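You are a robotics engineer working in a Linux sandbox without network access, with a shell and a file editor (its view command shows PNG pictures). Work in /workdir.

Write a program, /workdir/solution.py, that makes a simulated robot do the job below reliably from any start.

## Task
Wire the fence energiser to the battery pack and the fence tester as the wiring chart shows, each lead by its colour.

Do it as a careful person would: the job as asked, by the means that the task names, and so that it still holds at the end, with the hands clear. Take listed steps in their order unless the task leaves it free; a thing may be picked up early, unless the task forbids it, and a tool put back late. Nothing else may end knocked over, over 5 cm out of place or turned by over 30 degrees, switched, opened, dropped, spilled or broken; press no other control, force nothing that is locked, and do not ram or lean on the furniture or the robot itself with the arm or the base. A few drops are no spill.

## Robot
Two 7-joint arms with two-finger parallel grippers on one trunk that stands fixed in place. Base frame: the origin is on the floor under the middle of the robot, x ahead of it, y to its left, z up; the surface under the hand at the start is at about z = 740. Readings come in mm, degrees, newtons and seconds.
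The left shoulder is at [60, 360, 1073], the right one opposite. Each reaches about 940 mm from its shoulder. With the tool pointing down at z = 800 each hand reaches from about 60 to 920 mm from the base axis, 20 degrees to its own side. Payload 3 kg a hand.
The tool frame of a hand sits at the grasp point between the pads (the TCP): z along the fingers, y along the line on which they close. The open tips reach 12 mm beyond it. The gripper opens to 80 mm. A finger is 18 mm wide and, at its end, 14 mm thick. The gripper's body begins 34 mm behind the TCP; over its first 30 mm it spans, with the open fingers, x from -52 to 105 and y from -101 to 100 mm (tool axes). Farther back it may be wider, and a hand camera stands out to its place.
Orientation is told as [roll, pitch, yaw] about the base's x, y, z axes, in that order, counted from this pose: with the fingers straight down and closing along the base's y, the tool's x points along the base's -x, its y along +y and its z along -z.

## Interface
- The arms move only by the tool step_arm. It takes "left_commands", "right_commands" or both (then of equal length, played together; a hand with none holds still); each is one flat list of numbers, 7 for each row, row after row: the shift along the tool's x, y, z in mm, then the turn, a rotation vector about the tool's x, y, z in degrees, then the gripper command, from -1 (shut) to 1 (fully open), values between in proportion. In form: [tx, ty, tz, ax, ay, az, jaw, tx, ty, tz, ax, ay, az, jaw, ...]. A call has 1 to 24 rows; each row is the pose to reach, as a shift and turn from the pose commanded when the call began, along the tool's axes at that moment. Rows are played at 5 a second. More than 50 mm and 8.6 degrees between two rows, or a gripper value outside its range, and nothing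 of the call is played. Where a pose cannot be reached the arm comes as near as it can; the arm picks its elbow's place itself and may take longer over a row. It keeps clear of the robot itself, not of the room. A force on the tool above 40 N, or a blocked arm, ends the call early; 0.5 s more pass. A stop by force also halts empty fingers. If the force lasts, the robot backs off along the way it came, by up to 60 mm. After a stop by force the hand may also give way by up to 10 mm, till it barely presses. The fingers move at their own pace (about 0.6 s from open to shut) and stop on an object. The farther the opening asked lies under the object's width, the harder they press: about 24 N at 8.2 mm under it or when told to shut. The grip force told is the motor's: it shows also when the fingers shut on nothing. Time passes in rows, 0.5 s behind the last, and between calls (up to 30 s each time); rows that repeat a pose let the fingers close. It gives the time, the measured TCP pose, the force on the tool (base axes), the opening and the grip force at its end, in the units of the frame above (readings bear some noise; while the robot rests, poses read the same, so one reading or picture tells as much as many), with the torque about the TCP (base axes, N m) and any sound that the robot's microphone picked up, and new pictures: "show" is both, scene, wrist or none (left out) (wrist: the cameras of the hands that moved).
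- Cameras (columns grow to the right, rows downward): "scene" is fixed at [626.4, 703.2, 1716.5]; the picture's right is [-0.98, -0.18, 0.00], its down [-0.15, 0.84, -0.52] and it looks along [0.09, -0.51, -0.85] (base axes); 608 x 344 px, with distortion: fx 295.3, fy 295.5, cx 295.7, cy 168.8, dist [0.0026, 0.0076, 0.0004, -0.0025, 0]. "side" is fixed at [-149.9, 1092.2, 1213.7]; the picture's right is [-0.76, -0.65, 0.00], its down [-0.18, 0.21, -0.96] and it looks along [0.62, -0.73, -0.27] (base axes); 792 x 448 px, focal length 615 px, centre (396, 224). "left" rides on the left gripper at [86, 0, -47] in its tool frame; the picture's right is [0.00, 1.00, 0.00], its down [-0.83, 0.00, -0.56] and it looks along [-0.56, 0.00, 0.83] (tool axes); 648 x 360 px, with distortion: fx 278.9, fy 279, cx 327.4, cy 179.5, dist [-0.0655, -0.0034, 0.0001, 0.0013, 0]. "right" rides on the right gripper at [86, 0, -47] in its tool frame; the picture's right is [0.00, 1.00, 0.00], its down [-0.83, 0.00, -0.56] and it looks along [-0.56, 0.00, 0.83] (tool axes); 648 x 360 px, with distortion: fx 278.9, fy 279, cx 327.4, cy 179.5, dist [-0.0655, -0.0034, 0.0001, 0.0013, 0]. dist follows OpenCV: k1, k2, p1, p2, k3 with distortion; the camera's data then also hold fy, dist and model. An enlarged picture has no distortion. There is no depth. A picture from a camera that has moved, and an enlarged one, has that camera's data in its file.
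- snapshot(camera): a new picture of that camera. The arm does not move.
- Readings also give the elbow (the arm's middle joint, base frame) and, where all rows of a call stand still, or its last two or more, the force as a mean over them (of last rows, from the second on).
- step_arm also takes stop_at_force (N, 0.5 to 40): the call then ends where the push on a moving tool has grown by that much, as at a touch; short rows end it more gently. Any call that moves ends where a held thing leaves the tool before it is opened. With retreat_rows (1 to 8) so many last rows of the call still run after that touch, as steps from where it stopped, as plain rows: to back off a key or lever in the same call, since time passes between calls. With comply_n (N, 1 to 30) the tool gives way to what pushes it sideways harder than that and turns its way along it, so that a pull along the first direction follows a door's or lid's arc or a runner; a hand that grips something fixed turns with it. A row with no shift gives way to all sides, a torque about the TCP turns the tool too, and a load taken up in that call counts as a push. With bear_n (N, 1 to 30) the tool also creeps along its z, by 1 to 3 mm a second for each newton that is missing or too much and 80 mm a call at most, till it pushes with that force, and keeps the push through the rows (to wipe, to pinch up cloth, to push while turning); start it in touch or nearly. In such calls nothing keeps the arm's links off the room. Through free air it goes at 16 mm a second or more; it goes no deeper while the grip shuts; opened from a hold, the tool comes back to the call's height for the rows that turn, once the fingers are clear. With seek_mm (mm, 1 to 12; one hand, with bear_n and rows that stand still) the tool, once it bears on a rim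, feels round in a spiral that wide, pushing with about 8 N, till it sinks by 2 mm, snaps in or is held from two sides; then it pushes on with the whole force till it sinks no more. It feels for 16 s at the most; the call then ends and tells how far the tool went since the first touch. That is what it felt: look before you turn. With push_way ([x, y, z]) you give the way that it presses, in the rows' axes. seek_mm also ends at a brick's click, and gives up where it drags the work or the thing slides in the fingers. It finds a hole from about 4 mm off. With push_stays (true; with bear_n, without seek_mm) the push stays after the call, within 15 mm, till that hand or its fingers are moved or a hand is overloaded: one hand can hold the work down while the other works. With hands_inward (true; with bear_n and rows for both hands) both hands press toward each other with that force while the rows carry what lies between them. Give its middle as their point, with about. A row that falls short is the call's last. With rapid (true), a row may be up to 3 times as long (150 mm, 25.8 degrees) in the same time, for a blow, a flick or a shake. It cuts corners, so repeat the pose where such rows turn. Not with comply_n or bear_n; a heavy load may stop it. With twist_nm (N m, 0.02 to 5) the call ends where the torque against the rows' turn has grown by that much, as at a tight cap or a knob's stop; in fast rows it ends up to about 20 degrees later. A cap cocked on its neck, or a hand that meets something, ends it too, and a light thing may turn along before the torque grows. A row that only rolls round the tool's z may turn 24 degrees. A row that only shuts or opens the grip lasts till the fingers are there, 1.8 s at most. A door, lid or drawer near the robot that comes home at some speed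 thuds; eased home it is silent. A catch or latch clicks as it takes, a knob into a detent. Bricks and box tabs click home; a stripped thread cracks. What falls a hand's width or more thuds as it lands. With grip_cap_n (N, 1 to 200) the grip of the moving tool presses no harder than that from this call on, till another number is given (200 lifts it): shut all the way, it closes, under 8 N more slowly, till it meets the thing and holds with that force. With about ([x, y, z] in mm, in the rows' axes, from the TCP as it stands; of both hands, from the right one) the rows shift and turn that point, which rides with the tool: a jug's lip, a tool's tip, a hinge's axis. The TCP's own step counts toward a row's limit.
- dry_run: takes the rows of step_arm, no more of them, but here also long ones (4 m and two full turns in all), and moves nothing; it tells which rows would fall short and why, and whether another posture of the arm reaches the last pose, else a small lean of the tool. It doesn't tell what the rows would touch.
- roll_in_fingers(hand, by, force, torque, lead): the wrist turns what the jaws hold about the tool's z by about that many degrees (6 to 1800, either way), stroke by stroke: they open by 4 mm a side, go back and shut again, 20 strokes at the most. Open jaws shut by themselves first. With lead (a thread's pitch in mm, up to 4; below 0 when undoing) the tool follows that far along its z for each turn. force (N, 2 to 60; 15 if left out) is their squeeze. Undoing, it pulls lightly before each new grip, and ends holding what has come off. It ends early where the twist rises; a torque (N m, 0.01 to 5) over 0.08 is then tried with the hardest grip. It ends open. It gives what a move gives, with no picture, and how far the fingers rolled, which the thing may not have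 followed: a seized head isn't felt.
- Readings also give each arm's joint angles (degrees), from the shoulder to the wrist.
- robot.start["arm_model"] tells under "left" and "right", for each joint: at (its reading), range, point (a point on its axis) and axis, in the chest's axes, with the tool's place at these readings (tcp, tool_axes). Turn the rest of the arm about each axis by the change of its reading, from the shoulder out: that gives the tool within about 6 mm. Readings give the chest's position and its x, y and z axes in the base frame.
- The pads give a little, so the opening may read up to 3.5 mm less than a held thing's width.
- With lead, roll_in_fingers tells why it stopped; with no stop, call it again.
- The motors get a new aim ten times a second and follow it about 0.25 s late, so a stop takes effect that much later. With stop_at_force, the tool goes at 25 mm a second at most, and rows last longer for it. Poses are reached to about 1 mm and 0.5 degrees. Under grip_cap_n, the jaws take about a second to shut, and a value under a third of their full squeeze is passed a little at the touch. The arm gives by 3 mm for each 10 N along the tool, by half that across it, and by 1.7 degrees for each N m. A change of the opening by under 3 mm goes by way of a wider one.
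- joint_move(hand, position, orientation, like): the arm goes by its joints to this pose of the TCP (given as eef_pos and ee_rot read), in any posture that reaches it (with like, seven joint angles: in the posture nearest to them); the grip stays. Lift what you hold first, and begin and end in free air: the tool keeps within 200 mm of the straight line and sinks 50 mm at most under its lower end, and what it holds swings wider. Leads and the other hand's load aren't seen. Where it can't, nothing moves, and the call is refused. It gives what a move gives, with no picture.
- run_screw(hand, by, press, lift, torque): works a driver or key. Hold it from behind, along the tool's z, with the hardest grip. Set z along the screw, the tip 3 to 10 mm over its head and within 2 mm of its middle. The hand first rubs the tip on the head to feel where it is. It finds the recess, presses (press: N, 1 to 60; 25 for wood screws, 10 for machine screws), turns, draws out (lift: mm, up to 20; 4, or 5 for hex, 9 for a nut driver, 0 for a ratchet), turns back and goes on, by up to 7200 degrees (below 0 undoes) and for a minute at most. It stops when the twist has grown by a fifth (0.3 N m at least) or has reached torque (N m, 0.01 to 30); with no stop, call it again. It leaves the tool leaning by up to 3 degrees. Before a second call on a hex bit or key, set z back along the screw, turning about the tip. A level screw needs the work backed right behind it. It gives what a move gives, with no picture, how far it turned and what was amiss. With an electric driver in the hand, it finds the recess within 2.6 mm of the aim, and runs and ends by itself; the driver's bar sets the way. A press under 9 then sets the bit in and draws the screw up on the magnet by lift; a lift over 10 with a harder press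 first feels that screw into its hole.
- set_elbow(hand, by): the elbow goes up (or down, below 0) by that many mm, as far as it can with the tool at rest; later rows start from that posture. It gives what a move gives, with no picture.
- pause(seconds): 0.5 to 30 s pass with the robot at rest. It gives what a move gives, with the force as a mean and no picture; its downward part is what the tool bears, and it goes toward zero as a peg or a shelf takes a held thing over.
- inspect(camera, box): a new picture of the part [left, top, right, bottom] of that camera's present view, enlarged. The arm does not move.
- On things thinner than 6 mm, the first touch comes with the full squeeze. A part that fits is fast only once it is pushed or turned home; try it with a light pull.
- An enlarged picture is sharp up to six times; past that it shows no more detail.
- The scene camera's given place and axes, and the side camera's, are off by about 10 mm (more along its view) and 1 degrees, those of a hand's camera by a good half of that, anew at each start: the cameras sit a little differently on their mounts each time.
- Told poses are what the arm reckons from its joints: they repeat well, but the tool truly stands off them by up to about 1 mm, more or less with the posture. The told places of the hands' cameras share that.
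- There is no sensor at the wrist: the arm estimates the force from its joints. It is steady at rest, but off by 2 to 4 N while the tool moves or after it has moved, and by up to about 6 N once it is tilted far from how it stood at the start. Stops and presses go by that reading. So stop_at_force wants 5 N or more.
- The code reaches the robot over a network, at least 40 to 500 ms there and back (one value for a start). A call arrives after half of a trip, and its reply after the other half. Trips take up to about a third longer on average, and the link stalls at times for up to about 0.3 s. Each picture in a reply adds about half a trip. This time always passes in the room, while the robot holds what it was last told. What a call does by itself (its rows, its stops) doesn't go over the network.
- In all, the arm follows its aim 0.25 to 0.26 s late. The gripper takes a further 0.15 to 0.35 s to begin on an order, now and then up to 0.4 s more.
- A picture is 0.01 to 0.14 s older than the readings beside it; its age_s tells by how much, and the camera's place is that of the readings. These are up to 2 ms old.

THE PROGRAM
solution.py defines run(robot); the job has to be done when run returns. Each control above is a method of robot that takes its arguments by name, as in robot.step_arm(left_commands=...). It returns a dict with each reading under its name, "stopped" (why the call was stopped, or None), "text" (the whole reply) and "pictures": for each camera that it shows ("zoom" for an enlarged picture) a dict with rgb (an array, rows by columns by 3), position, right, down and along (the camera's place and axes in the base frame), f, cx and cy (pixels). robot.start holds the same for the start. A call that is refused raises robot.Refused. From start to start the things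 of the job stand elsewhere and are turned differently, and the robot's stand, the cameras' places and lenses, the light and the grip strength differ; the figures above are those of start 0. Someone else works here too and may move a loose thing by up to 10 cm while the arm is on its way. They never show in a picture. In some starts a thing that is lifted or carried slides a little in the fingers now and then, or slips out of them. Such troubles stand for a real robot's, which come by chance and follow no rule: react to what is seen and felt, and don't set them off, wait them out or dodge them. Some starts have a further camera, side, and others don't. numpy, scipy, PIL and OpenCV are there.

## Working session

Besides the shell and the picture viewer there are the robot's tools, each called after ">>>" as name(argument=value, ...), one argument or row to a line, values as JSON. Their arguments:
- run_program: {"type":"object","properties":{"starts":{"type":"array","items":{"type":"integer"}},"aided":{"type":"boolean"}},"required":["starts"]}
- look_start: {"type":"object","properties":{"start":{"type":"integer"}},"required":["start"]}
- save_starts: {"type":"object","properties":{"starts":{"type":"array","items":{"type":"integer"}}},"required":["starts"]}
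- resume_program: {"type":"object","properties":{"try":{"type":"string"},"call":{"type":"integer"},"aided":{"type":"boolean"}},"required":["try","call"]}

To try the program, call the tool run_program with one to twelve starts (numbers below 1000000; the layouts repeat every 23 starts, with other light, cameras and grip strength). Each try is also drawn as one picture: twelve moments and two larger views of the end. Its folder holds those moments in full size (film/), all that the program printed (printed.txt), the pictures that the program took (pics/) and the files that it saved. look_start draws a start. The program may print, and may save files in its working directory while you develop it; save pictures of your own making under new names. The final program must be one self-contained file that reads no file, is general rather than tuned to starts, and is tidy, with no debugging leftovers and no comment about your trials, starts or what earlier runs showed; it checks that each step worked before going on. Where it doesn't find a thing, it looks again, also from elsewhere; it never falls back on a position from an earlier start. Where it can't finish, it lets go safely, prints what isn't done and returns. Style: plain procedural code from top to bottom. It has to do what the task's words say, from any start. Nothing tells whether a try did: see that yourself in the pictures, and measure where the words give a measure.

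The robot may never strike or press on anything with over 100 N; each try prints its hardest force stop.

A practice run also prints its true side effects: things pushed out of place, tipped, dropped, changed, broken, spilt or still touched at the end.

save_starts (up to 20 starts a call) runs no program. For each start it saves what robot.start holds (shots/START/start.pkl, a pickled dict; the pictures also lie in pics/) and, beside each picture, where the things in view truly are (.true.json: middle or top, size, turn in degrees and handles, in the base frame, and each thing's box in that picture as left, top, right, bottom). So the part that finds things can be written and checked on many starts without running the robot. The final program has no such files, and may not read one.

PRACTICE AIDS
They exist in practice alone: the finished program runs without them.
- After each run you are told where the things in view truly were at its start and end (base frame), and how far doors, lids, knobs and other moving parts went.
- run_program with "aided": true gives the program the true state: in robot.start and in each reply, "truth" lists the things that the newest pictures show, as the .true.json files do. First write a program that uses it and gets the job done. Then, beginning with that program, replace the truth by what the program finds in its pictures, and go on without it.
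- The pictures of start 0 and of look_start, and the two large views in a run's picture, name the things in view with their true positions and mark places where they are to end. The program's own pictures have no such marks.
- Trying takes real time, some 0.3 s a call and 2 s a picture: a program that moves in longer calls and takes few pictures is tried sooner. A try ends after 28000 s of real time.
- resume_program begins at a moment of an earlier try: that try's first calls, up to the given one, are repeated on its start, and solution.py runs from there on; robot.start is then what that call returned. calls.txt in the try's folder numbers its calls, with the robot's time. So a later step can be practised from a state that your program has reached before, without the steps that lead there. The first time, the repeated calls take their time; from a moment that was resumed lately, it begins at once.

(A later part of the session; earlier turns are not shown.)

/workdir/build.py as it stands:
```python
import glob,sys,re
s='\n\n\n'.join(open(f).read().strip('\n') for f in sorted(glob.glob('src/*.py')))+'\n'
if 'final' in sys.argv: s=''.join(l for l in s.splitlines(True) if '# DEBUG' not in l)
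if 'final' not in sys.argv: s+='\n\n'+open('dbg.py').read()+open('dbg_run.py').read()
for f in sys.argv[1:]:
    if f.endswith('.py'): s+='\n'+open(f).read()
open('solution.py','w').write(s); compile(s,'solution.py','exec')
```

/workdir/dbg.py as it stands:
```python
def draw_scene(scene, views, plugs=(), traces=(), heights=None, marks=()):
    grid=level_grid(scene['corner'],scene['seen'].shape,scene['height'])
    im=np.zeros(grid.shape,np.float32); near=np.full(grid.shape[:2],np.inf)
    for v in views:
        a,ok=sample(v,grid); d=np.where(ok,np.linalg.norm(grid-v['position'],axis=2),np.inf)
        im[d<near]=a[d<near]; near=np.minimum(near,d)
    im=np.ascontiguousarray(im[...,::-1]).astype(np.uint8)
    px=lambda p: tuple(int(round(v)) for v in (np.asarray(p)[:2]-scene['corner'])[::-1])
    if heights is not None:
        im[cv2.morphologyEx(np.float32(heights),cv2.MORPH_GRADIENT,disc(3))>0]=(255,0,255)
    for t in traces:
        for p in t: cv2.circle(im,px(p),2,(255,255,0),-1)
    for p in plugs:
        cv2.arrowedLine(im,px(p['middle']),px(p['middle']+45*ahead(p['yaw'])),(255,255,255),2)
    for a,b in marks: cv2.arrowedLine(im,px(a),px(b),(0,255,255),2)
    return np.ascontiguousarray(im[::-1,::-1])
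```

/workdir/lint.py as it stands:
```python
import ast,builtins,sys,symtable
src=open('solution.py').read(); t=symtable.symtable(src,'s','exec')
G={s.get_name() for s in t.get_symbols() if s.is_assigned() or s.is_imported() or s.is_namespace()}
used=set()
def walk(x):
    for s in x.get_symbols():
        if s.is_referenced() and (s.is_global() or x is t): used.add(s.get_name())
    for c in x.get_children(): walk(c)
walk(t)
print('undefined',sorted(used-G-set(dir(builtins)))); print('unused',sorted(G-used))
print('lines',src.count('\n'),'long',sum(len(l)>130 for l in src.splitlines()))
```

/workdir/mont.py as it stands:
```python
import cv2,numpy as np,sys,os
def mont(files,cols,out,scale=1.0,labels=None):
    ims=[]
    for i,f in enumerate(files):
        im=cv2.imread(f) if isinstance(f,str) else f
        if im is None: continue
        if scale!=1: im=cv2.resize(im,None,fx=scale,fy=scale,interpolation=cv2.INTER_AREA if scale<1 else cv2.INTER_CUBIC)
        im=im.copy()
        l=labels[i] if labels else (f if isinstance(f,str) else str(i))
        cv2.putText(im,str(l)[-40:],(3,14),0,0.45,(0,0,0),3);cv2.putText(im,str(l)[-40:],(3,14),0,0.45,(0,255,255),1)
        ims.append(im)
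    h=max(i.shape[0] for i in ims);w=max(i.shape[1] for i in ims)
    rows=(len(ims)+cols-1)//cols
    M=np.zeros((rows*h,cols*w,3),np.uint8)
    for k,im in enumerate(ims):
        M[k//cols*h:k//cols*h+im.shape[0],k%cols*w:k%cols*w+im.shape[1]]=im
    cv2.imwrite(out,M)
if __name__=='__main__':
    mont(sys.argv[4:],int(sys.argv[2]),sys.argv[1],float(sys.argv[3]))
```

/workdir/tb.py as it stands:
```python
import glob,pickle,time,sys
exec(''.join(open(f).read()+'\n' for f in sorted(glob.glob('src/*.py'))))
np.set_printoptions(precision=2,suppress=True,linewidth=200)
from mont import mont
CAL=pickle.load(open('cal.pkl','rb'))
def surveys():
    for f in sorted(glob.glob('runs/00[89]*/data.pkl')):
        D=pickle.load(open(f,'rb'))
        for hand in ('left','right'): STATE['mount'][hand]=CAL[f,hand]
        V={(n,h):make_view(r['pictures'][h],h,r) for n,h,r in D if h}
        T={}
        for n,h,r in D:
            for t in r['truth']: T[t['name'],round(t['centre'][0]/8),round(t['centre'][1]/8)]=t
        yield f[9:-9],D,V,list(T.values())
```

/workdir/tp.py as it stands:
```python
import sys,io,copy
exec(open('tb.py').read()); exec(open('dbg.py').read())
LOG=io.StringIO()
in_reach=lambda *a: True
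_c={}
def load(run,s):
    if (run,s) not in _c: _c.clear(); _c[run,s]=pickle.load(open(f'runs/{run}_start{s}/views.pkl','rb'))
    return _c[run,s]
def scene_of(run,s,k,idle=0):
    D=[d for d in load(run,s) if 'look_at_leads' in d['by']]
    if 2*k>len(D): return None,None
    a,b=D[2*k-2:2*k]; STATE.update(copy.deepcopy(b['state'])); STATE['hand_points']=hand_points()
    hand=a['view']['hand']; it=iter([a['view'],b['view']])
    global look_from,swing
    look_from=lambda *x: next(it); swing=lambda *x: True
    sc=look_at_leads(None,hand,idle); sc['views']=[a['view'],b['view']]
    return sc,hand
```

View /workdir/runs/021_start359/film.png

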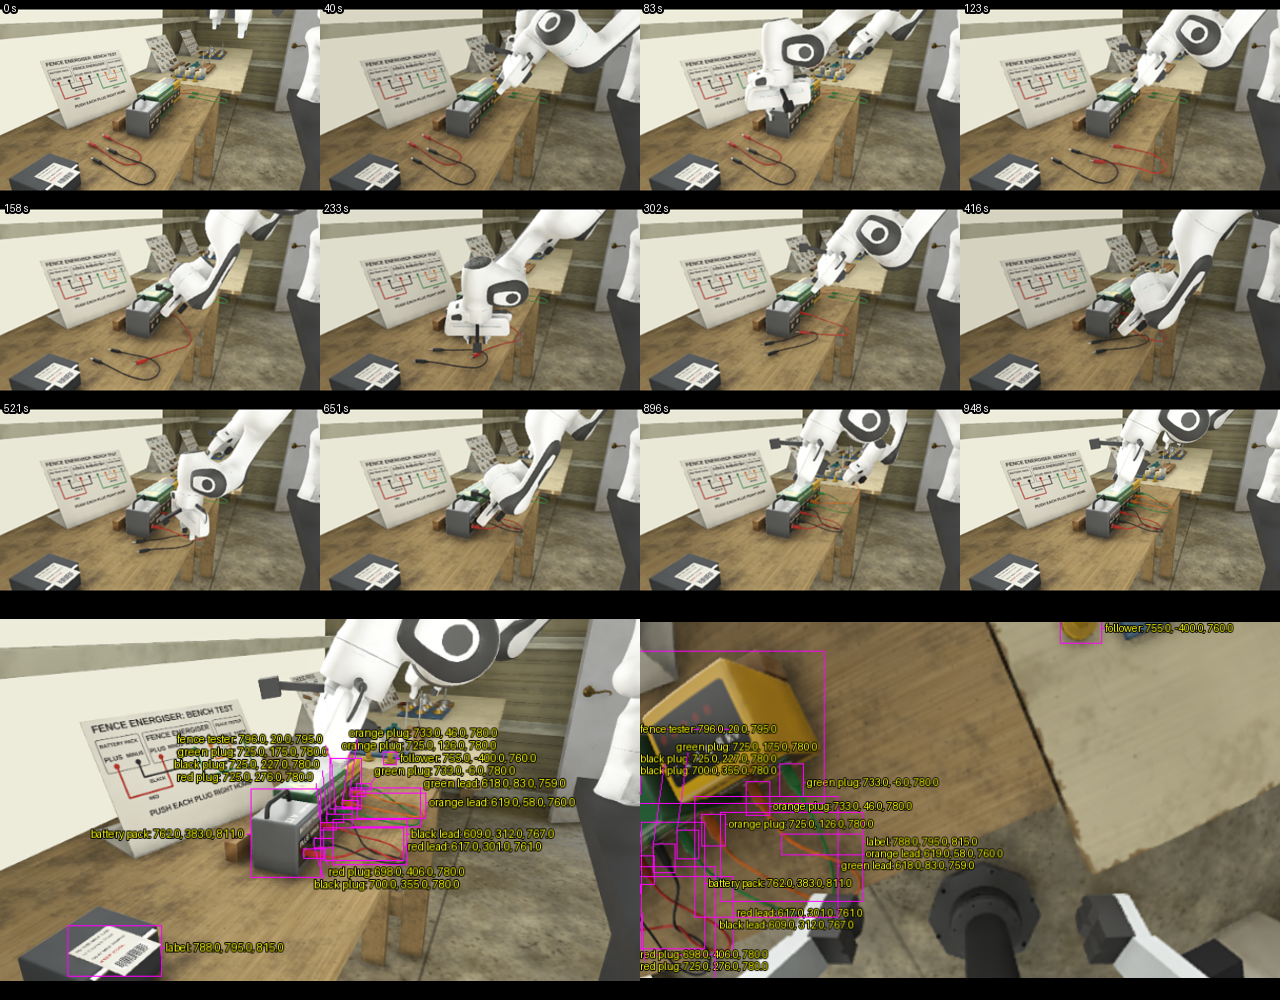

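```bash
cd /workdir && awk '$1>290 && $1<660' runs/021_start359/log.txt | cut -c1-170 | grep -v ' unit ' | head -90; cat holes.py; cat dbg_run.py | head -80
```

```text
 294.3   gap ('energiser', 'PLUS') 0.4
 305.7   buried red 2.0
 305.7   buried black 36.0
 305.7 MAP 6 left red [673.4 383.1] 24 0.78 | black [759.5 506.6] 45 0.86 | black [716.2 553.2] 56 0.84
 305.7 PICK red [667.  380.3 755.9   0.   43. ] skew -24.0
 320.6   picked [667.3 381.6 755.9   2.   43.    0. ]
 325.8   held [25. -1.]
 420.2   HOLEFAIL 20.0
 420.2 PLUGFAIL ('battery', 'PLUS')
 432.8   gap ('energiser', 'PLUS') -0.3
 445.3   buried black 11.0
 445.3 MAP 7 left red [677.3 383.7] -1 0.85 | black [734.8 482.4] 39 0.85 | black [690.9 528.3] 42 0.85
 450.0   gap ('energiser', 'PLUS') 0.4
 462.2   buried black 10.0
 462.2 MAP 8 left red [677.9 384.3] 1 0.85 | black [734.4 482.3] 39 0.84 | black [690.6 528.2] 42 0.86
 462.2 PICK red [670.9 384.2 755.9   1.   43. ] skew 0.0
 476.7   picked [669.8 384.  755.9   1.   43.    0. ]
 481.7   held [23.  -0.5]
 489.7   hole 8.0
 493.6   press -0.6
 493.6 PLUGGED ('battery', 'PLUS')
 499.3   gap ('energiser', 'PLUS') 0.4
 499.3   gap ('battery', 'PLUS') 0.3
 511.3   buried black 13.0
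 511.3 MAP 9 left black [728.3 477.1] 40 0.83 | black [687.8 525.4] 40 0.85
 511.3 TUG black [562.8 429.2 752.3  45.8   0. ] -> [486.9 429.2 768.3  45.8   0. ]
 541.2   gap ('energiser', 'PLUS') 0.4
 541.2   gap ('battery', 'PLUS') 0.1
 554.0   buried black 22.0
 554.0 MAP 10 left black [672.5 449.2] 28 0.86 | black [625.  501.7] 22 0.85
 554.0 PICK black [666.3 445.9 755.9  -6.   43. ] skew -34.0
 568.2   picked [665.8 445.6 755.9  -7.   43.    0. ]
 574.9   SHORT left [644.2 229.2 816.   -1.5  51.    0. ] [644.4 229.  817.5  -1.6  43.4   0.2]
 574.9   held [27.  -1.5]
 584.1   hole 8.8
 587.9   press -0.1
 587.9 PLUGGED ('energiser', 'MINUS')
 593.3   SHORT left [594.2 319.9 850.    0.   55.    0. ] [642.2 280.5 921.1  -0.7  49.4   0.3]
 603.0   gap ('energiser', 'PLUS') -0.0
 603.0   gap ('battery', 'PLUS') 0.3
 603.0   gap ('energiser', 'MINUS') 0.5
 616.9 MAP 11 left black [625.5 499.9] 56 0.83
 616.9 PICK black [621.6 494.1 755.9  32.   35. ] skew -24.0
 631.3   picked [622.  494.  755.9  33.   35.    0. ]
 638.5   held [27.5 -1.5]
 647.0   hole 8.0
 650.8   press -1.6
 650.8 PLUGGED ('battery', 'MINUS')
 657.6   gap ('energiser', 'PLUS') -0.3
 657.6   gap ('battery', 'PLUS') 0.3
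 657.6   gap ('battery', 'MINUS') -0.0
 657.6   gap ('energiser', 'MINUS') 0.3
import re,glob,sys,numpy as np
for f in sorted(glob.glob(f'runs/{sys.argv[1]}_start*/log.txt')):
    L=open(f).read().splitlines()
    for i,l in enumerate(L):
        if '  held' in l:
            j=next((k for k in range(i,len(L)) if re.search('hole|HOLEFAIL|PLUGFAIL',L[k])),None)
            if 'PLUGFAIL' in L[j]: print(f[9:-8],'PLUGFAIL'); continue
            calls=[c for c in L[i:j] if c.startswith('      #')]
            P=[np.array(eval(re.findall(r'\[.*?\]',c)[0])) for c in calls]
            s=float(L[j].split()[-1]); x0=P[-1][0]+s
            e=next(k for k in range(j,len(L)) if re.search('press|SNAPFAIL|PLUGFAIL',L[k]))
            end=np.array(eval(re.findall(r'\[.*?\]',L[e-1])[0])) if L[e-1].startswith('   ') and '#' in L[e-1] else P[-1]
            if len(calls)>2 or 'STOP' in calls[-1] or 'all' in sys.argv:
                q=eval(re.findall(r'\[.*?\]',calls[1])[3])
                print(f[14:-8],calls[0].split()[1],'q6',q[5],re.sub(r'array|\s+',' ',l[13:]),'|',' '.join('(%.1f %.1f %.1f)'%(x0-p[0],p[1]-P[0][1],p[2]-789.4) for p in P[1::2]),'| end %.1f %.1f'%(end[1]-P[0][1],end[2]-789.4))

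import pickle, time, traceback
np.set_printoptions(precision=1, suppress=True, linewidth=220)
LOG = open('log.txt', 'w'); DB = {'n': 0, 'views': [], 'scene': None}
def say(*a):
    print('%6.1f' % STATE['reading']['time'], *a, file=LOG); LOG.flush()
class Spy:
    def __init__(s, r): s.r = r; s.start = r.start; s.Refused = r.Refused; s.n = 0
    def __getattr__(s, name):
        def f(**k):
            s.n += 1
            r = getattr(s.r, name)(**k)
            h = k.get('hand') or ('left' if 'left_commands' in k else 'right')
            if name in ('step_arm', 'joint_move'):
                print('      #%d' % s.n, h[0], r[h + '_eef_pos'], r[h + '_ee_rot'], 'F', r[h + '_contact_force'], 'w', r[h + '_width'], 'q', [int(q) for q in r[h + '_joint angles']], ('STOP ' + r['stopped']) if r['stopped'] else '', ('HEARD ' + str(r['heard'])) if r.get('heard') else '', r.get('the %s tool went since the first touch' % h, ''), file=LOG)
            if name == 'dry_run' and 'every row' not in r['text']: say('   dry', r['text'][:200].replace('\n', ' '))
            if name in ('snapshot', 'inspect'): DB['truth'] = r.get('truth'); DB['call'] = s.n
            return r
        return f
def wrap(name, after=None, before=None):
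    f = globals()[name]
    def g(*a, **k):
        if before: before(*a)
        r = f(*a, **k)
        if after: after(r, *a)
        return r
    globals()[name] = g
def keep(v, *a):
    import copy
    DB['views'].append(dict(view={k: x for k, x in v.items() if k != 'tints'}, call=DB['call'], truth=DB.get('truth'), by=[f.name for f in traceback.extract_stack() if f.name not in ('g', 'keep')][-3:],
        state=copy.deepcopy({k: x for k, x in STATE.items() if k not in ('reading', 'hand_points')})))
wrap('picture', keep)
wrap('level_map', lambda r, views, *a: r.update(views=views))
def flush():
    if DB['scene']:
        sc, P = DB['scene']; DB['n'] += 1
        cv2.imwrite('map_%02d.jpg' % DB['n'], draw_scene(sc, sc['views'], [p for c, p in P], [trace_cable(sc, c, p)[::2] for c, p in P], sc['heights'], DB['marks']))
    DB['scene'] = None
def seen(r, scene, hand, *a):
    flush(); DB['scene'] = (scene, r); DB['marks'] = []
    say('MAP', DB['n'] + 1, hand, ' | '.join('%s %s %.0f %.2f' % (c, p['middle'][:2], p['yaw'], p['score']) for c, p in r))
wrap('loose_plugs', seen)
wrap('buried_length', lambda r, s, h, c, p: r > 0.3 and say('  buried', c, round(float(r), 1)))
wrap('find_unit', lambda r, v, n, *a: say('  unit', n, r['middle'][:2], round(float(r['yaw']), 1), round(float(r['score']), 2)))
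def tugging(robot, hand, c, poses):
    say('TUG', c, poses[0][:5], '->', poses[-1][:5]); DB['marks'] += list(zip(poses[1:], poses[2:]))
wrap('shift_lead', lambda r,*a: r or say('  TUGFAIL'), tugging)
def picking(robot, hand, c, p, g):
    say('PICK', c, g[:5], 'skew', g[3]-p['yaw']); DB['marks'].append((g[:3] - 100 * ahead(g[3] + 90), g[:3] + 100 * ahead(g[3] + 90)))
wrap('pick', lambda r, *a: say('  picked' if r is not None else '  PICKFAIL', r), picking)
wrap('plug_in', lambda r, robot, h, s, *a: say('PLUGGED' if r else 'PLUGFAIL', s))
wrap('calibrate', lambda r, h, *a: say('calib', h, r, STATE['mount'][h]))
wrap('get_bearings', lambda r, *a: say('bearings', r, STATE.get('bench'), STATE.get('edge')))
wrap('seating_gap', lambda r, v, s: say('  gap' if r < 2.1 else '  GAP', s, round(float(r), 1)))
wrap('plug_in_fingers', lambda r, *a: say('  held', r))
wrap('find_hole', lambda r, ro, h, home: say('  hole' if r else '  HOLEFAIL', round(float(short_of(h, home)), 1)))
wrap('press', lambda r, *a: DB.update(snap=DB['snap'] or 'snap' in str(STATE['reading'].get('heard'))))
wrap('push_home', lambda r, ro, h, home: say('  press' if DB['snap'] else '  SNAPFAIL', round(float(short_of(h, home)), 1)), lambda *a: DB.update(snap=False))
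wrap('move', lambda r, ro, h, poses, *a: r or STATE['reading']['stopped'] or 'let_go' in [f.name for f in traceback.extract_stack()] or say('  SHORT', h, poses[-1], STATE['aim'][h]))
real_run = run
def run(robot):
    try:
        real_run(Spy(robot))
    except Exception:
        say('CRASH', traceback.format_exc()); print(traceback.format_exc())
    flush(); say('END', sorted(STATE['plugged']).__len__())
    pickle.dump(DB['views'], open('views.pkl', 'wb'))
```

```bash
cd /workdir && awk '/ 320.6   picked/,/HOLEFAIL/' runs/021_start359/log.txt | cut -c1-200 | sed 's/STOP.*/STOP/' | awk 'NR<12 || /STOP/' ; awk '/ 476.7   picked/,/PLUGGED/' runs/021_start359/log.txt | cut -c1-200;  awk '/ 568.2   picked/,/603.0   gap/' runs/021_start359/log.txt | cut -c1-200
```

```text
 320.6   picked [667.3 381.6 755.9   2.   43.    0. ]
      #123 l [643.6, 404.9, 816.1] [0.0, 30.1, -178.5] F [1.7, -0.6, 0.0] w 12.0 q [-23, 33, 9, 116, -113, -2, -81]   
      #124 l [643.6, 404.6, 816.2] [0.2, 50.7, -178.2] F [-0.3, 0.9, 1.7] w 12.0 q [-59, 43, 48, 124, -163, 25, -50]   
 325.8   held [25. -1.]
 325.8   unit battery [710.8 380.7] 1.9 0.82
      #126 l [664.6, 406.1, 789.2] [-0.2, 43.0, -178.3] F [1.2, 0.0, 2.2] w 12.0 q [-48, 46, 39, 115, -149, 17, -60]   
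      #127 l [671.6, 406.5, 789.2] [-0.2, 43.0, -178.3] F [0.4, -1.4, 0.3] w 12.0 q [-47, 46, 38, 113, -148, 17, -60] STOP
      #128 l [665.0, 406.4, 790.1] [0.4, 43.1, -177.8] F [2.0, 0.8, 1.8] w 12.0 q [-49, 46, 39, 115, -150, 17, -59]   
      #129 l [671.5, 406.3, 787.8] [0.4, 43.1, -177.9] F [0.2, -1.6, 0.0] w 12.0 q [-48, 47, 38, 113, -149, 16, -60] STOP
      #130 l [665.1, 406.1, 787.7] [-0.3, 43.0, -178.3] F [2.0, -0.3, 1.1] w 12.0 q [-48, 46, 38, 115, -149, 17, -59]   
      #131 l [671.5, 406.4, 791.7] [-0.2, 43.0, -178.3] F [0.7, -0.6, 0.7] w 12.0 q [-47, 46, 38, 113, -148, 16, -60] STOP
      #133 l [671.5, 404.6, 789.3] [-0.2, 43.0, -178.3] F [0.0, 0.9, 3.2] w 12.0 q [-47, 46, 38, 113, -148, 16, -60] STOP
      #135 l [671.2, 408.2, 789.6] [-0.1, 42.9, -178.2] F [0.2, -0.3, 1.1] w 12.0 q [-47, 46, 38, 113, -149, 16, -60] STOP
      #137 l [671.6, 404.6, 787.5] [0.3, 43.1, -177.5] F [-0.6, -0.7, 1.2] w 12.0 q [-47, 46, 38, 113, -149, 17, -59] STOP
      #139 l [671.5, 404.6, 791.2] [0.3, 43.1, -178.0] F [-1.6, 0.8, 2.3] w 12.0 q [-47, 46, 38, 113, -149, 16, -59] STOP
      #141 l [671.3, 408.1, 787.2] [-0.3, 42.9, -178.5] F [0.3, -0.6, 1.2] w 12.0 q [-47, 46, 37, 113, -149, 16, -59] STOP
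      #143 l [671.3, 408.3, 791.4] [0.1, 43.0, -177.9] F [0.2, 0.3, 2.6] w 11.7 q [-47, 45, 37, 113, -149, 16, -59] STOP
      #145 l [671.7, 406.1, 785.2] [0.1, 43.0, -177.9] F [0.9, 0.0, 0.7] w 11.7 q [-47, 46, 37, 113, -149, 16, -59] STOP
      #147 l [671.5, 406.4, 793.7] [0.1, 43.0, -177.9] F [-0.5, -0.7, 1.4] w 11.7 q [-47, 45, 37, 113, -148, 16, -59] STOP
      #149 l [671.6, 402.9, 789.1] [-0.4, 43.0, -178.5] F [0.0, -0.2, 1.3] w 11.7 q [-46, 45, 37, 113, -149, 16, -59] STOP
      #151 l [671.3, 410.1, 789.3] [-0.4, 43.0, -178.5] F [-0.6, -2.5, 1.4] w 11.7 q [-46, 45, 37, 113, -149, 16, -59] STOP
      #153 l [671.6, 404.5, 784.6] [0.5, 42.7, -178.0] F [1.4, 0.7, -0.5] w 11.7 q [-46, 46, 37, 113, -149, 16, -58] STOP
      #155 l [671.4, 404.2, 794.2] [0.2, 43.2, -177.6] F [0.1, -1.2, 0.9] w 11.7 q [-46, 45, 37, 114, -149, 16, -58] STOP
      #157 l [671.6, 408.5, 784.9] [-0.4, 43.0, -178.6] F [1.5, -0.2, 0.5] w 11.7 q [-46, 46, 37, 113, -150, 16, -58] STOP
      #159 l [671.3, 408.0, 793.3] [0.3, 43.2, -177.6] F [-0.3, -0.5, 0.8] w 11.7 q [-46, 45, 37, 113, -150, 16, -57] STOP
      #161 l [671.5, 403.3, 787.5] [-0.1, 42.6, -178.4] F [0.0, 0.5, 1.4] w 11.7 q [-45, 45, 36, 113, -149, 16, -58] STOP
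      #163 l [671.5, 402.2, 791.2] [0.3, 43.3, -178.1] F [0.8, -0.4, 1.2] w 11.7 q [-46, 45, 37, 113, -150, 16, -57] STOP
      #165 l [671.5, 410.0, 787.0] [-0.4, 43.1, -178.1] F [1.4, -1.5, -0.1] w 11.7 q [-46, 45, 36, 113, -150, 16, -57] STOP
      #167 l [671.5, 409.9, 791.3] [-0.1, 42.7, -177.9] F [-1.1, 1.1, 0.6] w 11.7 q [-45, 45, 36, 113, -149, 15, -58] STOP
      #169 l [671.8, 402.5, 785.5] [0.3, 43.3, -178.1] F [2.0, -1.1, 2.3] w 11.7 q [-46, 46, 37, 113, -151, 16, -57] STOP
      #171 l [671.5, 403.5, 793.6] [-0.1, 42.7, -178.4] F [-1.7, -1.4, 1.2] w 11.7 q [-45, 44, 36, 113, -149, 15, -58] STOP
 476.7   picked [669.8 384.  755.9   1.   43.    0. ]
      #197 l [643.6, 405.0, 816.1] [0.1, 29.8, -178.4] F [1.1, 0.6, 0.5] w 11.4 q [-16, 33, 2, 114, -118, -6, -73]   
      #198 l [644.1, 405.0, 815.8] [0.3, 51.1, -178.1] F [2.5, -2.8, 1.2] w 11.4 q [-59, 43, 48, 124, -163, 25, -49]   
 481.7   held [23.  -0.5]
 481.7   unit battery [710.8 380.8] 1.5 0.83
      #200 l [667.1, 405.8, 789.1] [-0.2, 43.2, -178.5] F [0.5, 0.3, 1.6] w 11.4 q [-48, 46, 38, 114, -150, 17, -59]   
      #201 l [677.9, 406.4, 789.0] [0.0, 43.1, -178.5] F [-3.3, -1.4, 0.3] w 11.4 q [-46, 47, 37, 112, -148, 16, -60]   
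 489.7   hole 8.0
      #202 l [687.7, 406.5, 789.0] [0.0, 42.9, -178.4] F [-9.4, -2.6, -0.4] w 11.4 q [-45, 47, 36, 110, -146, 14, -62]  HEARD snap 
      #203 l [687.7, 406.5, 789.1] [0.0, 42.8, -178.4] F [-13.8, -0.8, 1.5] w 11.4 q [-45, 47, 36, 110, -146, 14, -62]   
 493.6   press -0.6
 493.6 PLUGGED ('battery', 'PLUS')
 568.2   picked [665.8 445.6 755.9  -7.   43.    0. ]
      #236 l [644.3, 228.9, 815.6] [-0.1, 30.0, 178.5] F [2.1, -0.1, 0.3] w 11.7 q [27, 32, -10, 131, 15, -13, -177]   
      #237 l [644.4, 229.0, 817.5] [-0.2, 43.4, 178.4] F [2.0, 0.4, 2.0] w 11.7 q [42, 41, -28, 134, -2, -32, -152]   
 574.9   SHORT left [644.2 229.2 816.   -1.5  51.    0. ] [644.4 229.  817.5  -1.6  43.4   0.2]
 574.9   held [27.  -1.5]
 574.9   unit energiser [734.9 201.7] -1.5 0.78
      #239 l [688.9, 231.2, 788.7] [-0.2, 43.3, 178.4] F [0.2, 1.5, 1.7] w 11.7 q [37, 48, -26, 124, -4, -30, -150]   
      #240 l [699.8, 230.1, 788.8] [-0.2, 43.3, 178.4] F [1.0, -0.5, 1.0] w 11.7 q [36, 48, -26, 121, -5, -28, -149] STOP stopped in row 13 (left hand): the force on the tool changed by as much as was
 584.1   hole 8.8
      #241 l [707.5, 229.7, 789.6] [-0.4, 42.3, 178.3] F [-8.9, 1.4, 3.3] w 11.7 q [35, 48, -25, 120, -7, -26, -149]  HEARD snap 
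      #242 l [708.7, 229.6, 789.5] [-0.5, 42.1, 178.2] F [-16.8, 0.0, 4.2] w 11.7 q [35, 48, -25, 120, -7, -26, -149]   
 587.9   press -0.1
 587.9 PLUGGED ('energiser', 'MINUS')
      #243 l [708.7, 229.6, 789.5] [-0.4, 42.0, 178.3] F [2.1, -0.9, -0.1] w 23.7 q [35, 48, -25, 120, -7, -25, -149]   
      #244 l [700.8, 230.1, 833.8] [-0.1, 42.7, 178.5] F [2.2, -1.3, 0.3] w 23.7 q [37, 41, -27, 124, -8, -24, -149]   
      #245 l [642.2, 280.5, 921.1] [-0.3, 49.4, 179.3] F [1.4, -1.4, 1.4] w 80.1 q [39, 24, -31, 143, 0, -32, -163]   
 593.3   SHORT left [594.2 319.9 850.    0.   55.    0. ] [642.2 280.5 921.1  -0.7  49.4   0.3]
      #246 l [642.1, 279.8, 999.5] [-0.3, 49.3, 179.3] F [1.9, -0.2, -0.1] w 80.1 q [52, 11, -41, 144, 9, -21, -175]   
      #247 l [614.4, 580.1, 1020.2] [0.3, 24.8, -154.8] F [0.6, -0.4, 0.7] w 80.1 q [-97, 13, 74, 130, -32, 24, -153]   
      #248 l [594.1, 319.9, 850.0] [0.3, 55.1, -179.8] F [1.4, 0.2, 2.3] w 80.1 q [-61, 35, 59, 139, -161, 36, -44]   
 603.0   unit energiser [734.9 202. ] -1.5 0.76
 603.0   unit battery [710.8 380.8] 1.5 0.71
 603.0   gap ('energiser', 'PLUS') -0.0
```

```bash
cd /workdir && cat > t23.py <<'EOF'
exec(open('tp.py').read())
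ims=[];L=[]
for a in sys.argv[1:]:
    run,s=a.split(':')
    for d in load(run,int(s)):
        if 'plug_in' in d['by']:
            v=d['view']; print(v.keys()) if not ims else None
            im=v['rgb'] if 'rgb' in v else v['image']
            ims.append(cv2.resize(np.uint8(im)[60:330,200:460,::-1],None,fx=1.5,fy=1.5,interpolation=cv2.INTER_CUBIC)); L.append(f"{s} #{d['call']}")
mont(ims[:5],5,'v/a.png',1,L)
EOF
python t23.py 021:359
```

```text
dict_keys(['hand', 'rgb', 'lens', 'dist', 'position', 'axes', 'tool', 'open'])
```

View /workdir/v/a.png

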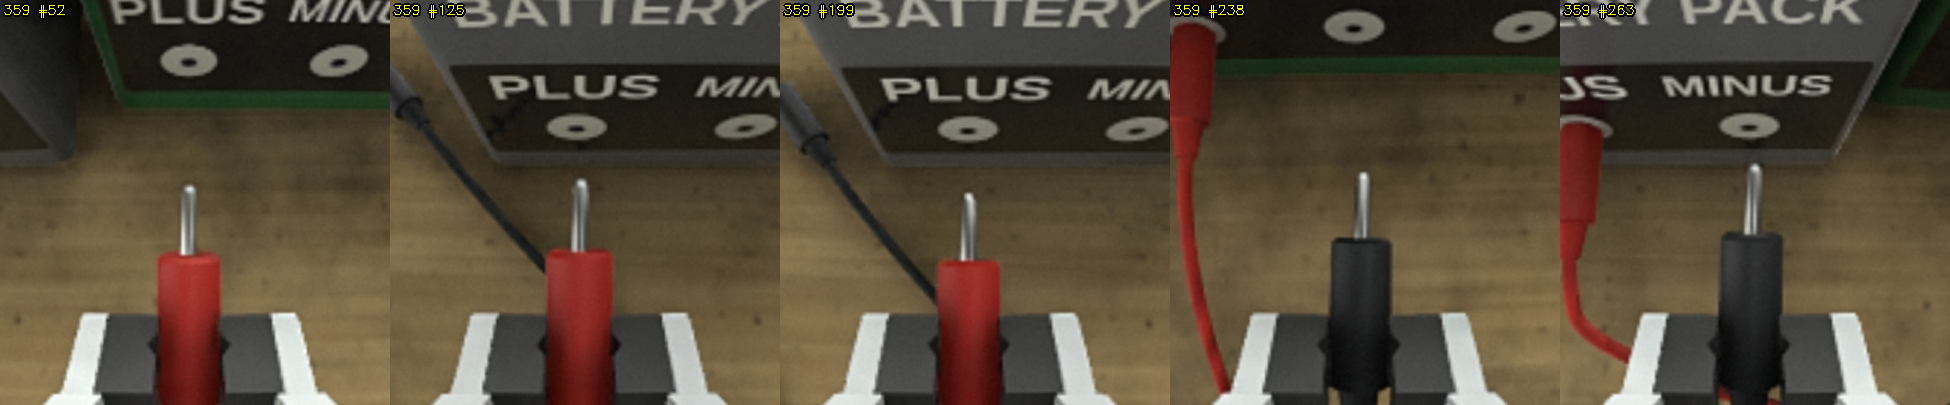

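```bash
cd /workdir && ls shots | sort -n | tr '\n' ' '; ls shots/0 shots/0/pics; ls runs/021_start359/film | head -20; python - <<'EOF'
import cv2,glob
f=sorted(glob.glob('/workdir/runs/021_start359/film/*'))[0]
print(f,cv2.imread(f).shape)
EOF
```

```text
0 1 2 3 4 5 6 7 8 9 10 11 12 13 14 15 16 17 18 19 20 21 22 23 24 25 46 shots/0:
pics
start.pkl

shots/0/pics:
000_left.json
000_left.png
000_left.true.json
000_right.json
000_right.png
000_right.true.json
000_scene.json
000_scene.png
000_scene.true.json
000_side.json
000_side.png
000_side.true.json
00_0s.png
01_40s.png
02_83s.png
03_123s.png
04_158s.png
05_233s.png
06_302s.png
07_416s.png
08_521s.png
09_651s.png
10_896s.png
11_948s.png
/workdir/runs/021_start359/film/00_0s.png (400, 640, 3)
```

```bash
cd /workdir && cat > t24.py <<'EOF'
import cv2,glob,re,numpy as np
from mont import mont
best={}
for d in sorted(glob.glob('runs/0*_start*')):
    s=int(d.split('start')[1]); f=glob.glob(d+'/film/00_*')
    if f and f[0].endswith('00_0s.png'): best[s%23]=(s,f[0])
ims=[];L=[]
for k in sorted(best):
    s,f=best[k]; im=cv2.imread(f)
    ims.append(cv2.resize(im[80:250,60:320],None,fx=1.25,fy=1.25,interpolation=cv2.INTER_CUBIC)); L.append(f'{k} ({s})')
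mont(ims,6,'v/a.png',1,L); print(len(ims))
EOF
python t24.py
```

```text
23
```

View /workdir/v/a.png

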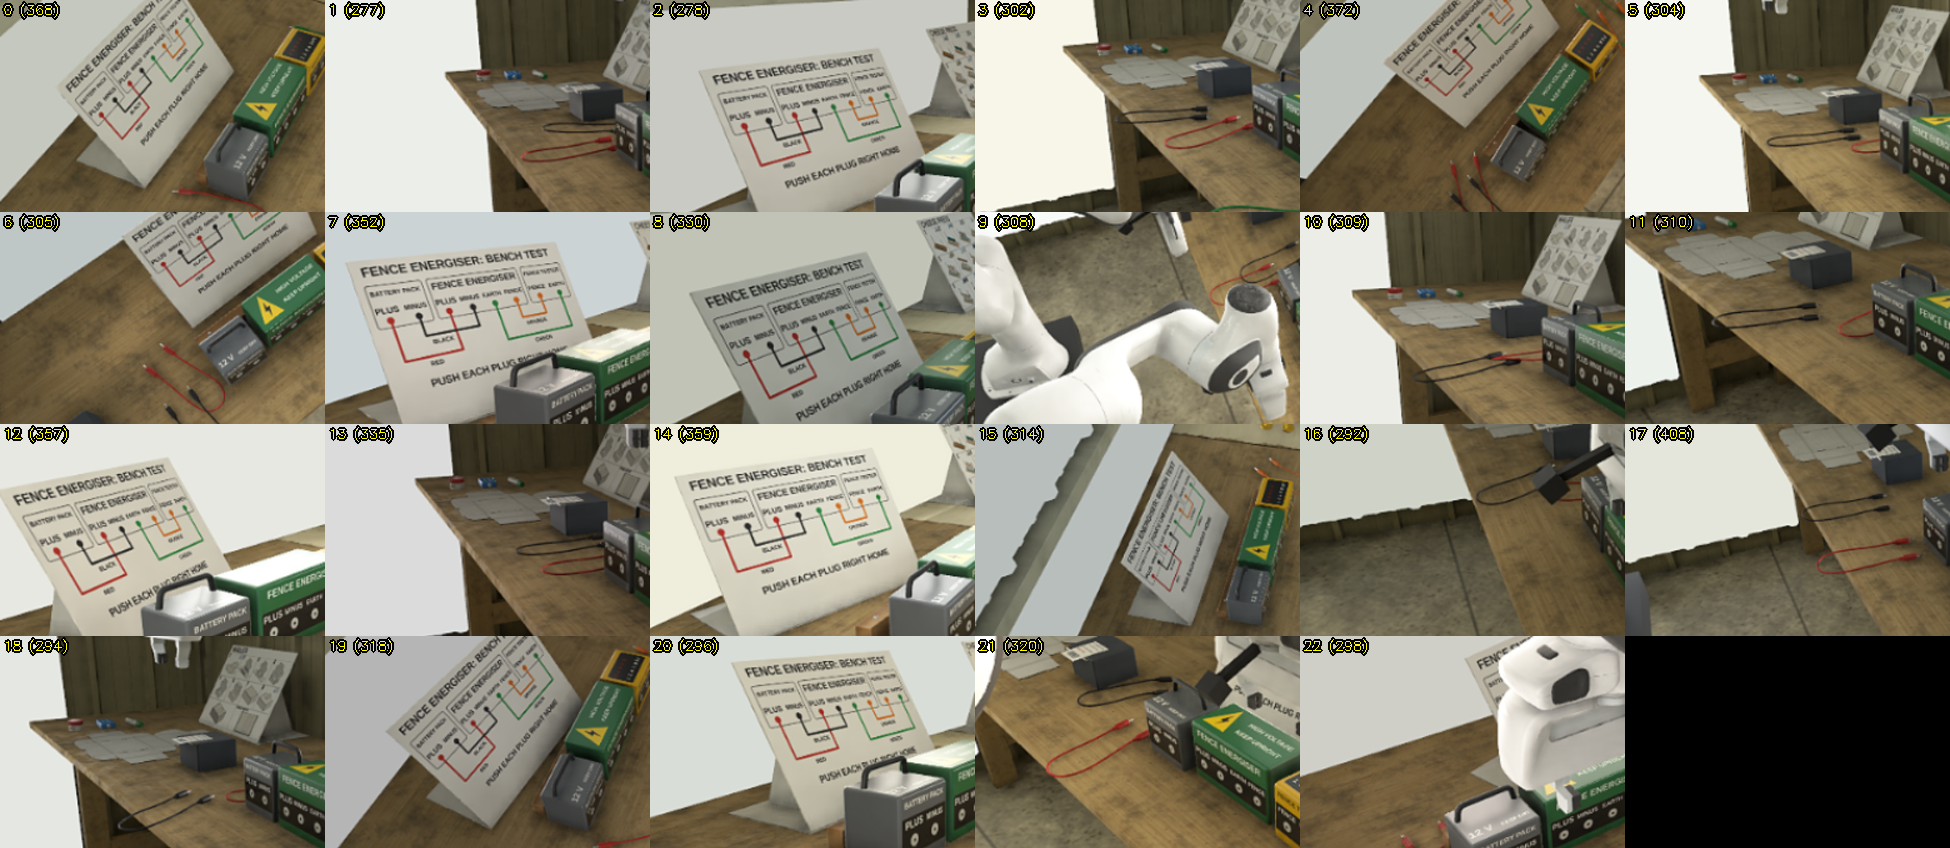

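```bash
cd /workdir && cat > t24.py <<'EOF'
import cv2,glob,re,numpy as np
from mont import mont
best={}
for d in sorted(glob.glob('runs/0*_start*')):
    s=int(d.split('start')[1]); f=glob.glob(d+'/film/00_*')
    if f and f[0].endswith('00_0s.png') and s not in (308,320,298,292): best[s%23]=(s,f[0])
ims=[];L=[]
for k in [1,3,5,9,10,11,13,16,17,18,21,22]:
    s,f=best[k]; im=cv2.imread(f)
    ims.append(im[20:300,160:640]); L.append(f'{k} ({s})')
mont(ims,4,'v/a.png',1,L); print(len(ims))
EOF
python t24.py
```

```text
12
```

View /workdir/v/a.png

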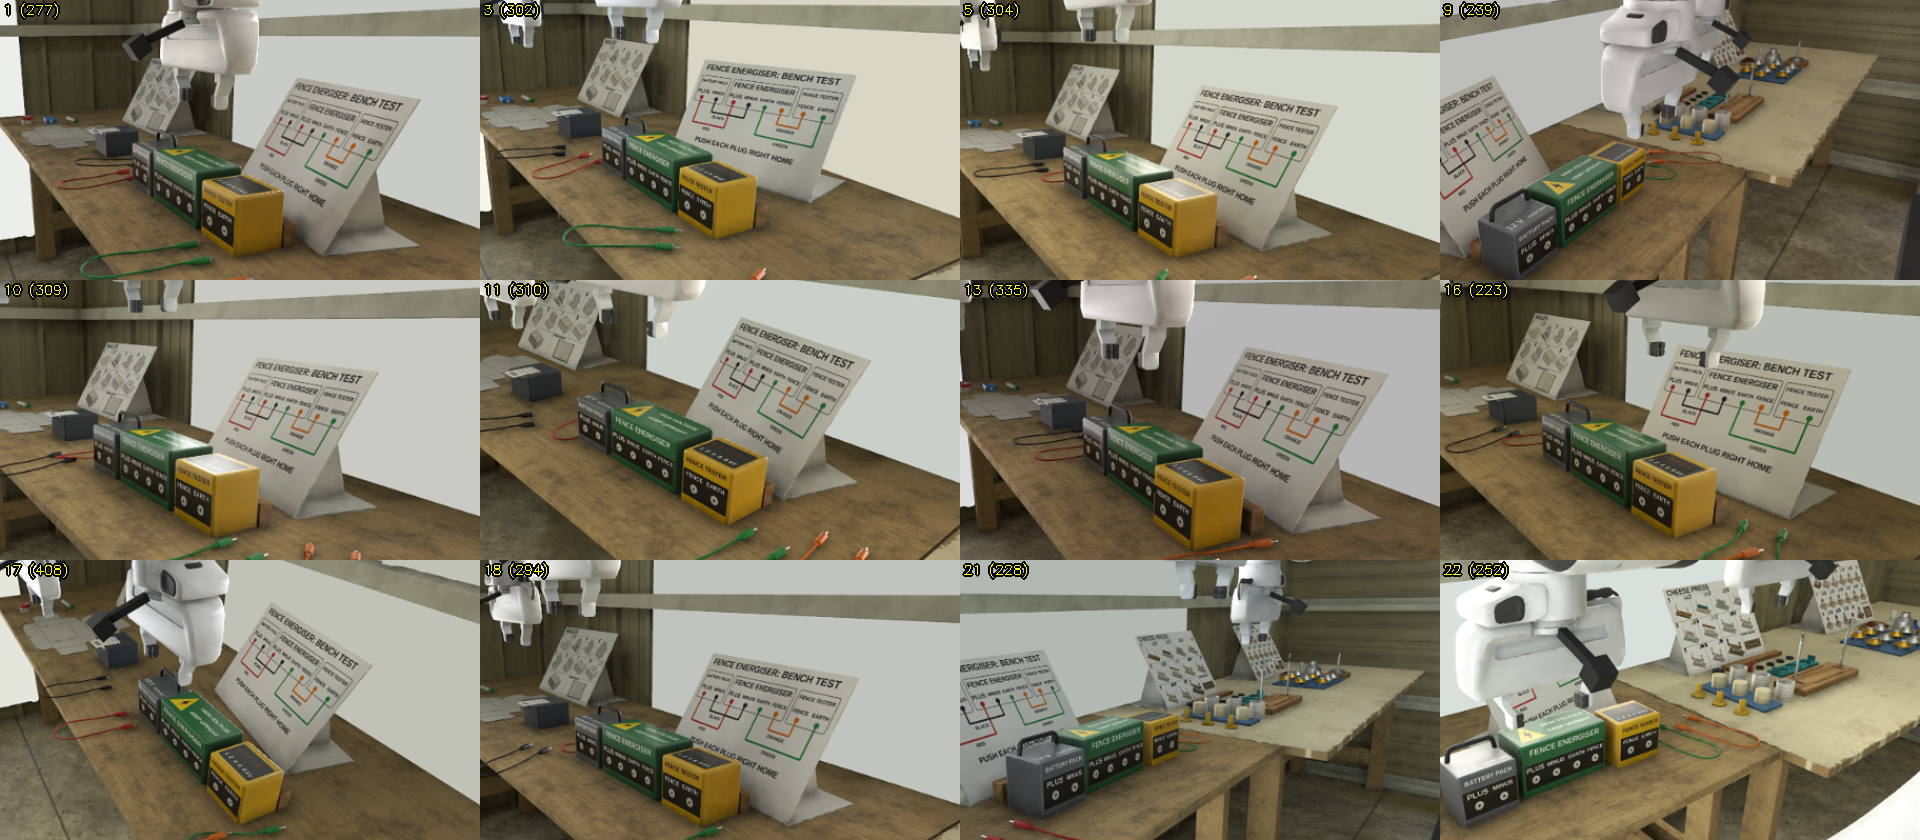

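```bash
cd /workdir && python build.py final && python lint.py; wc -l solution.py; grep -nE "DEBUG|LOG|open\(|pickle|imwrite|truth|print\(" solution.py; awk 'length>120' solution.py | wc -l; sed -n '/--- cameras\|--- camera/,/--- leads and obstacles/p' solution.py | head -260
```

```text
undefined []
unused ['run']
lines 1186 long 0
1186 solution.py
1179:            print("The units could not be located.")
1181:        print(f"The robot refused a move: {refusal}")
1186:            print(f"Not done: the {colour} lead is not home in the {name}'s {label} socket.")
0
```

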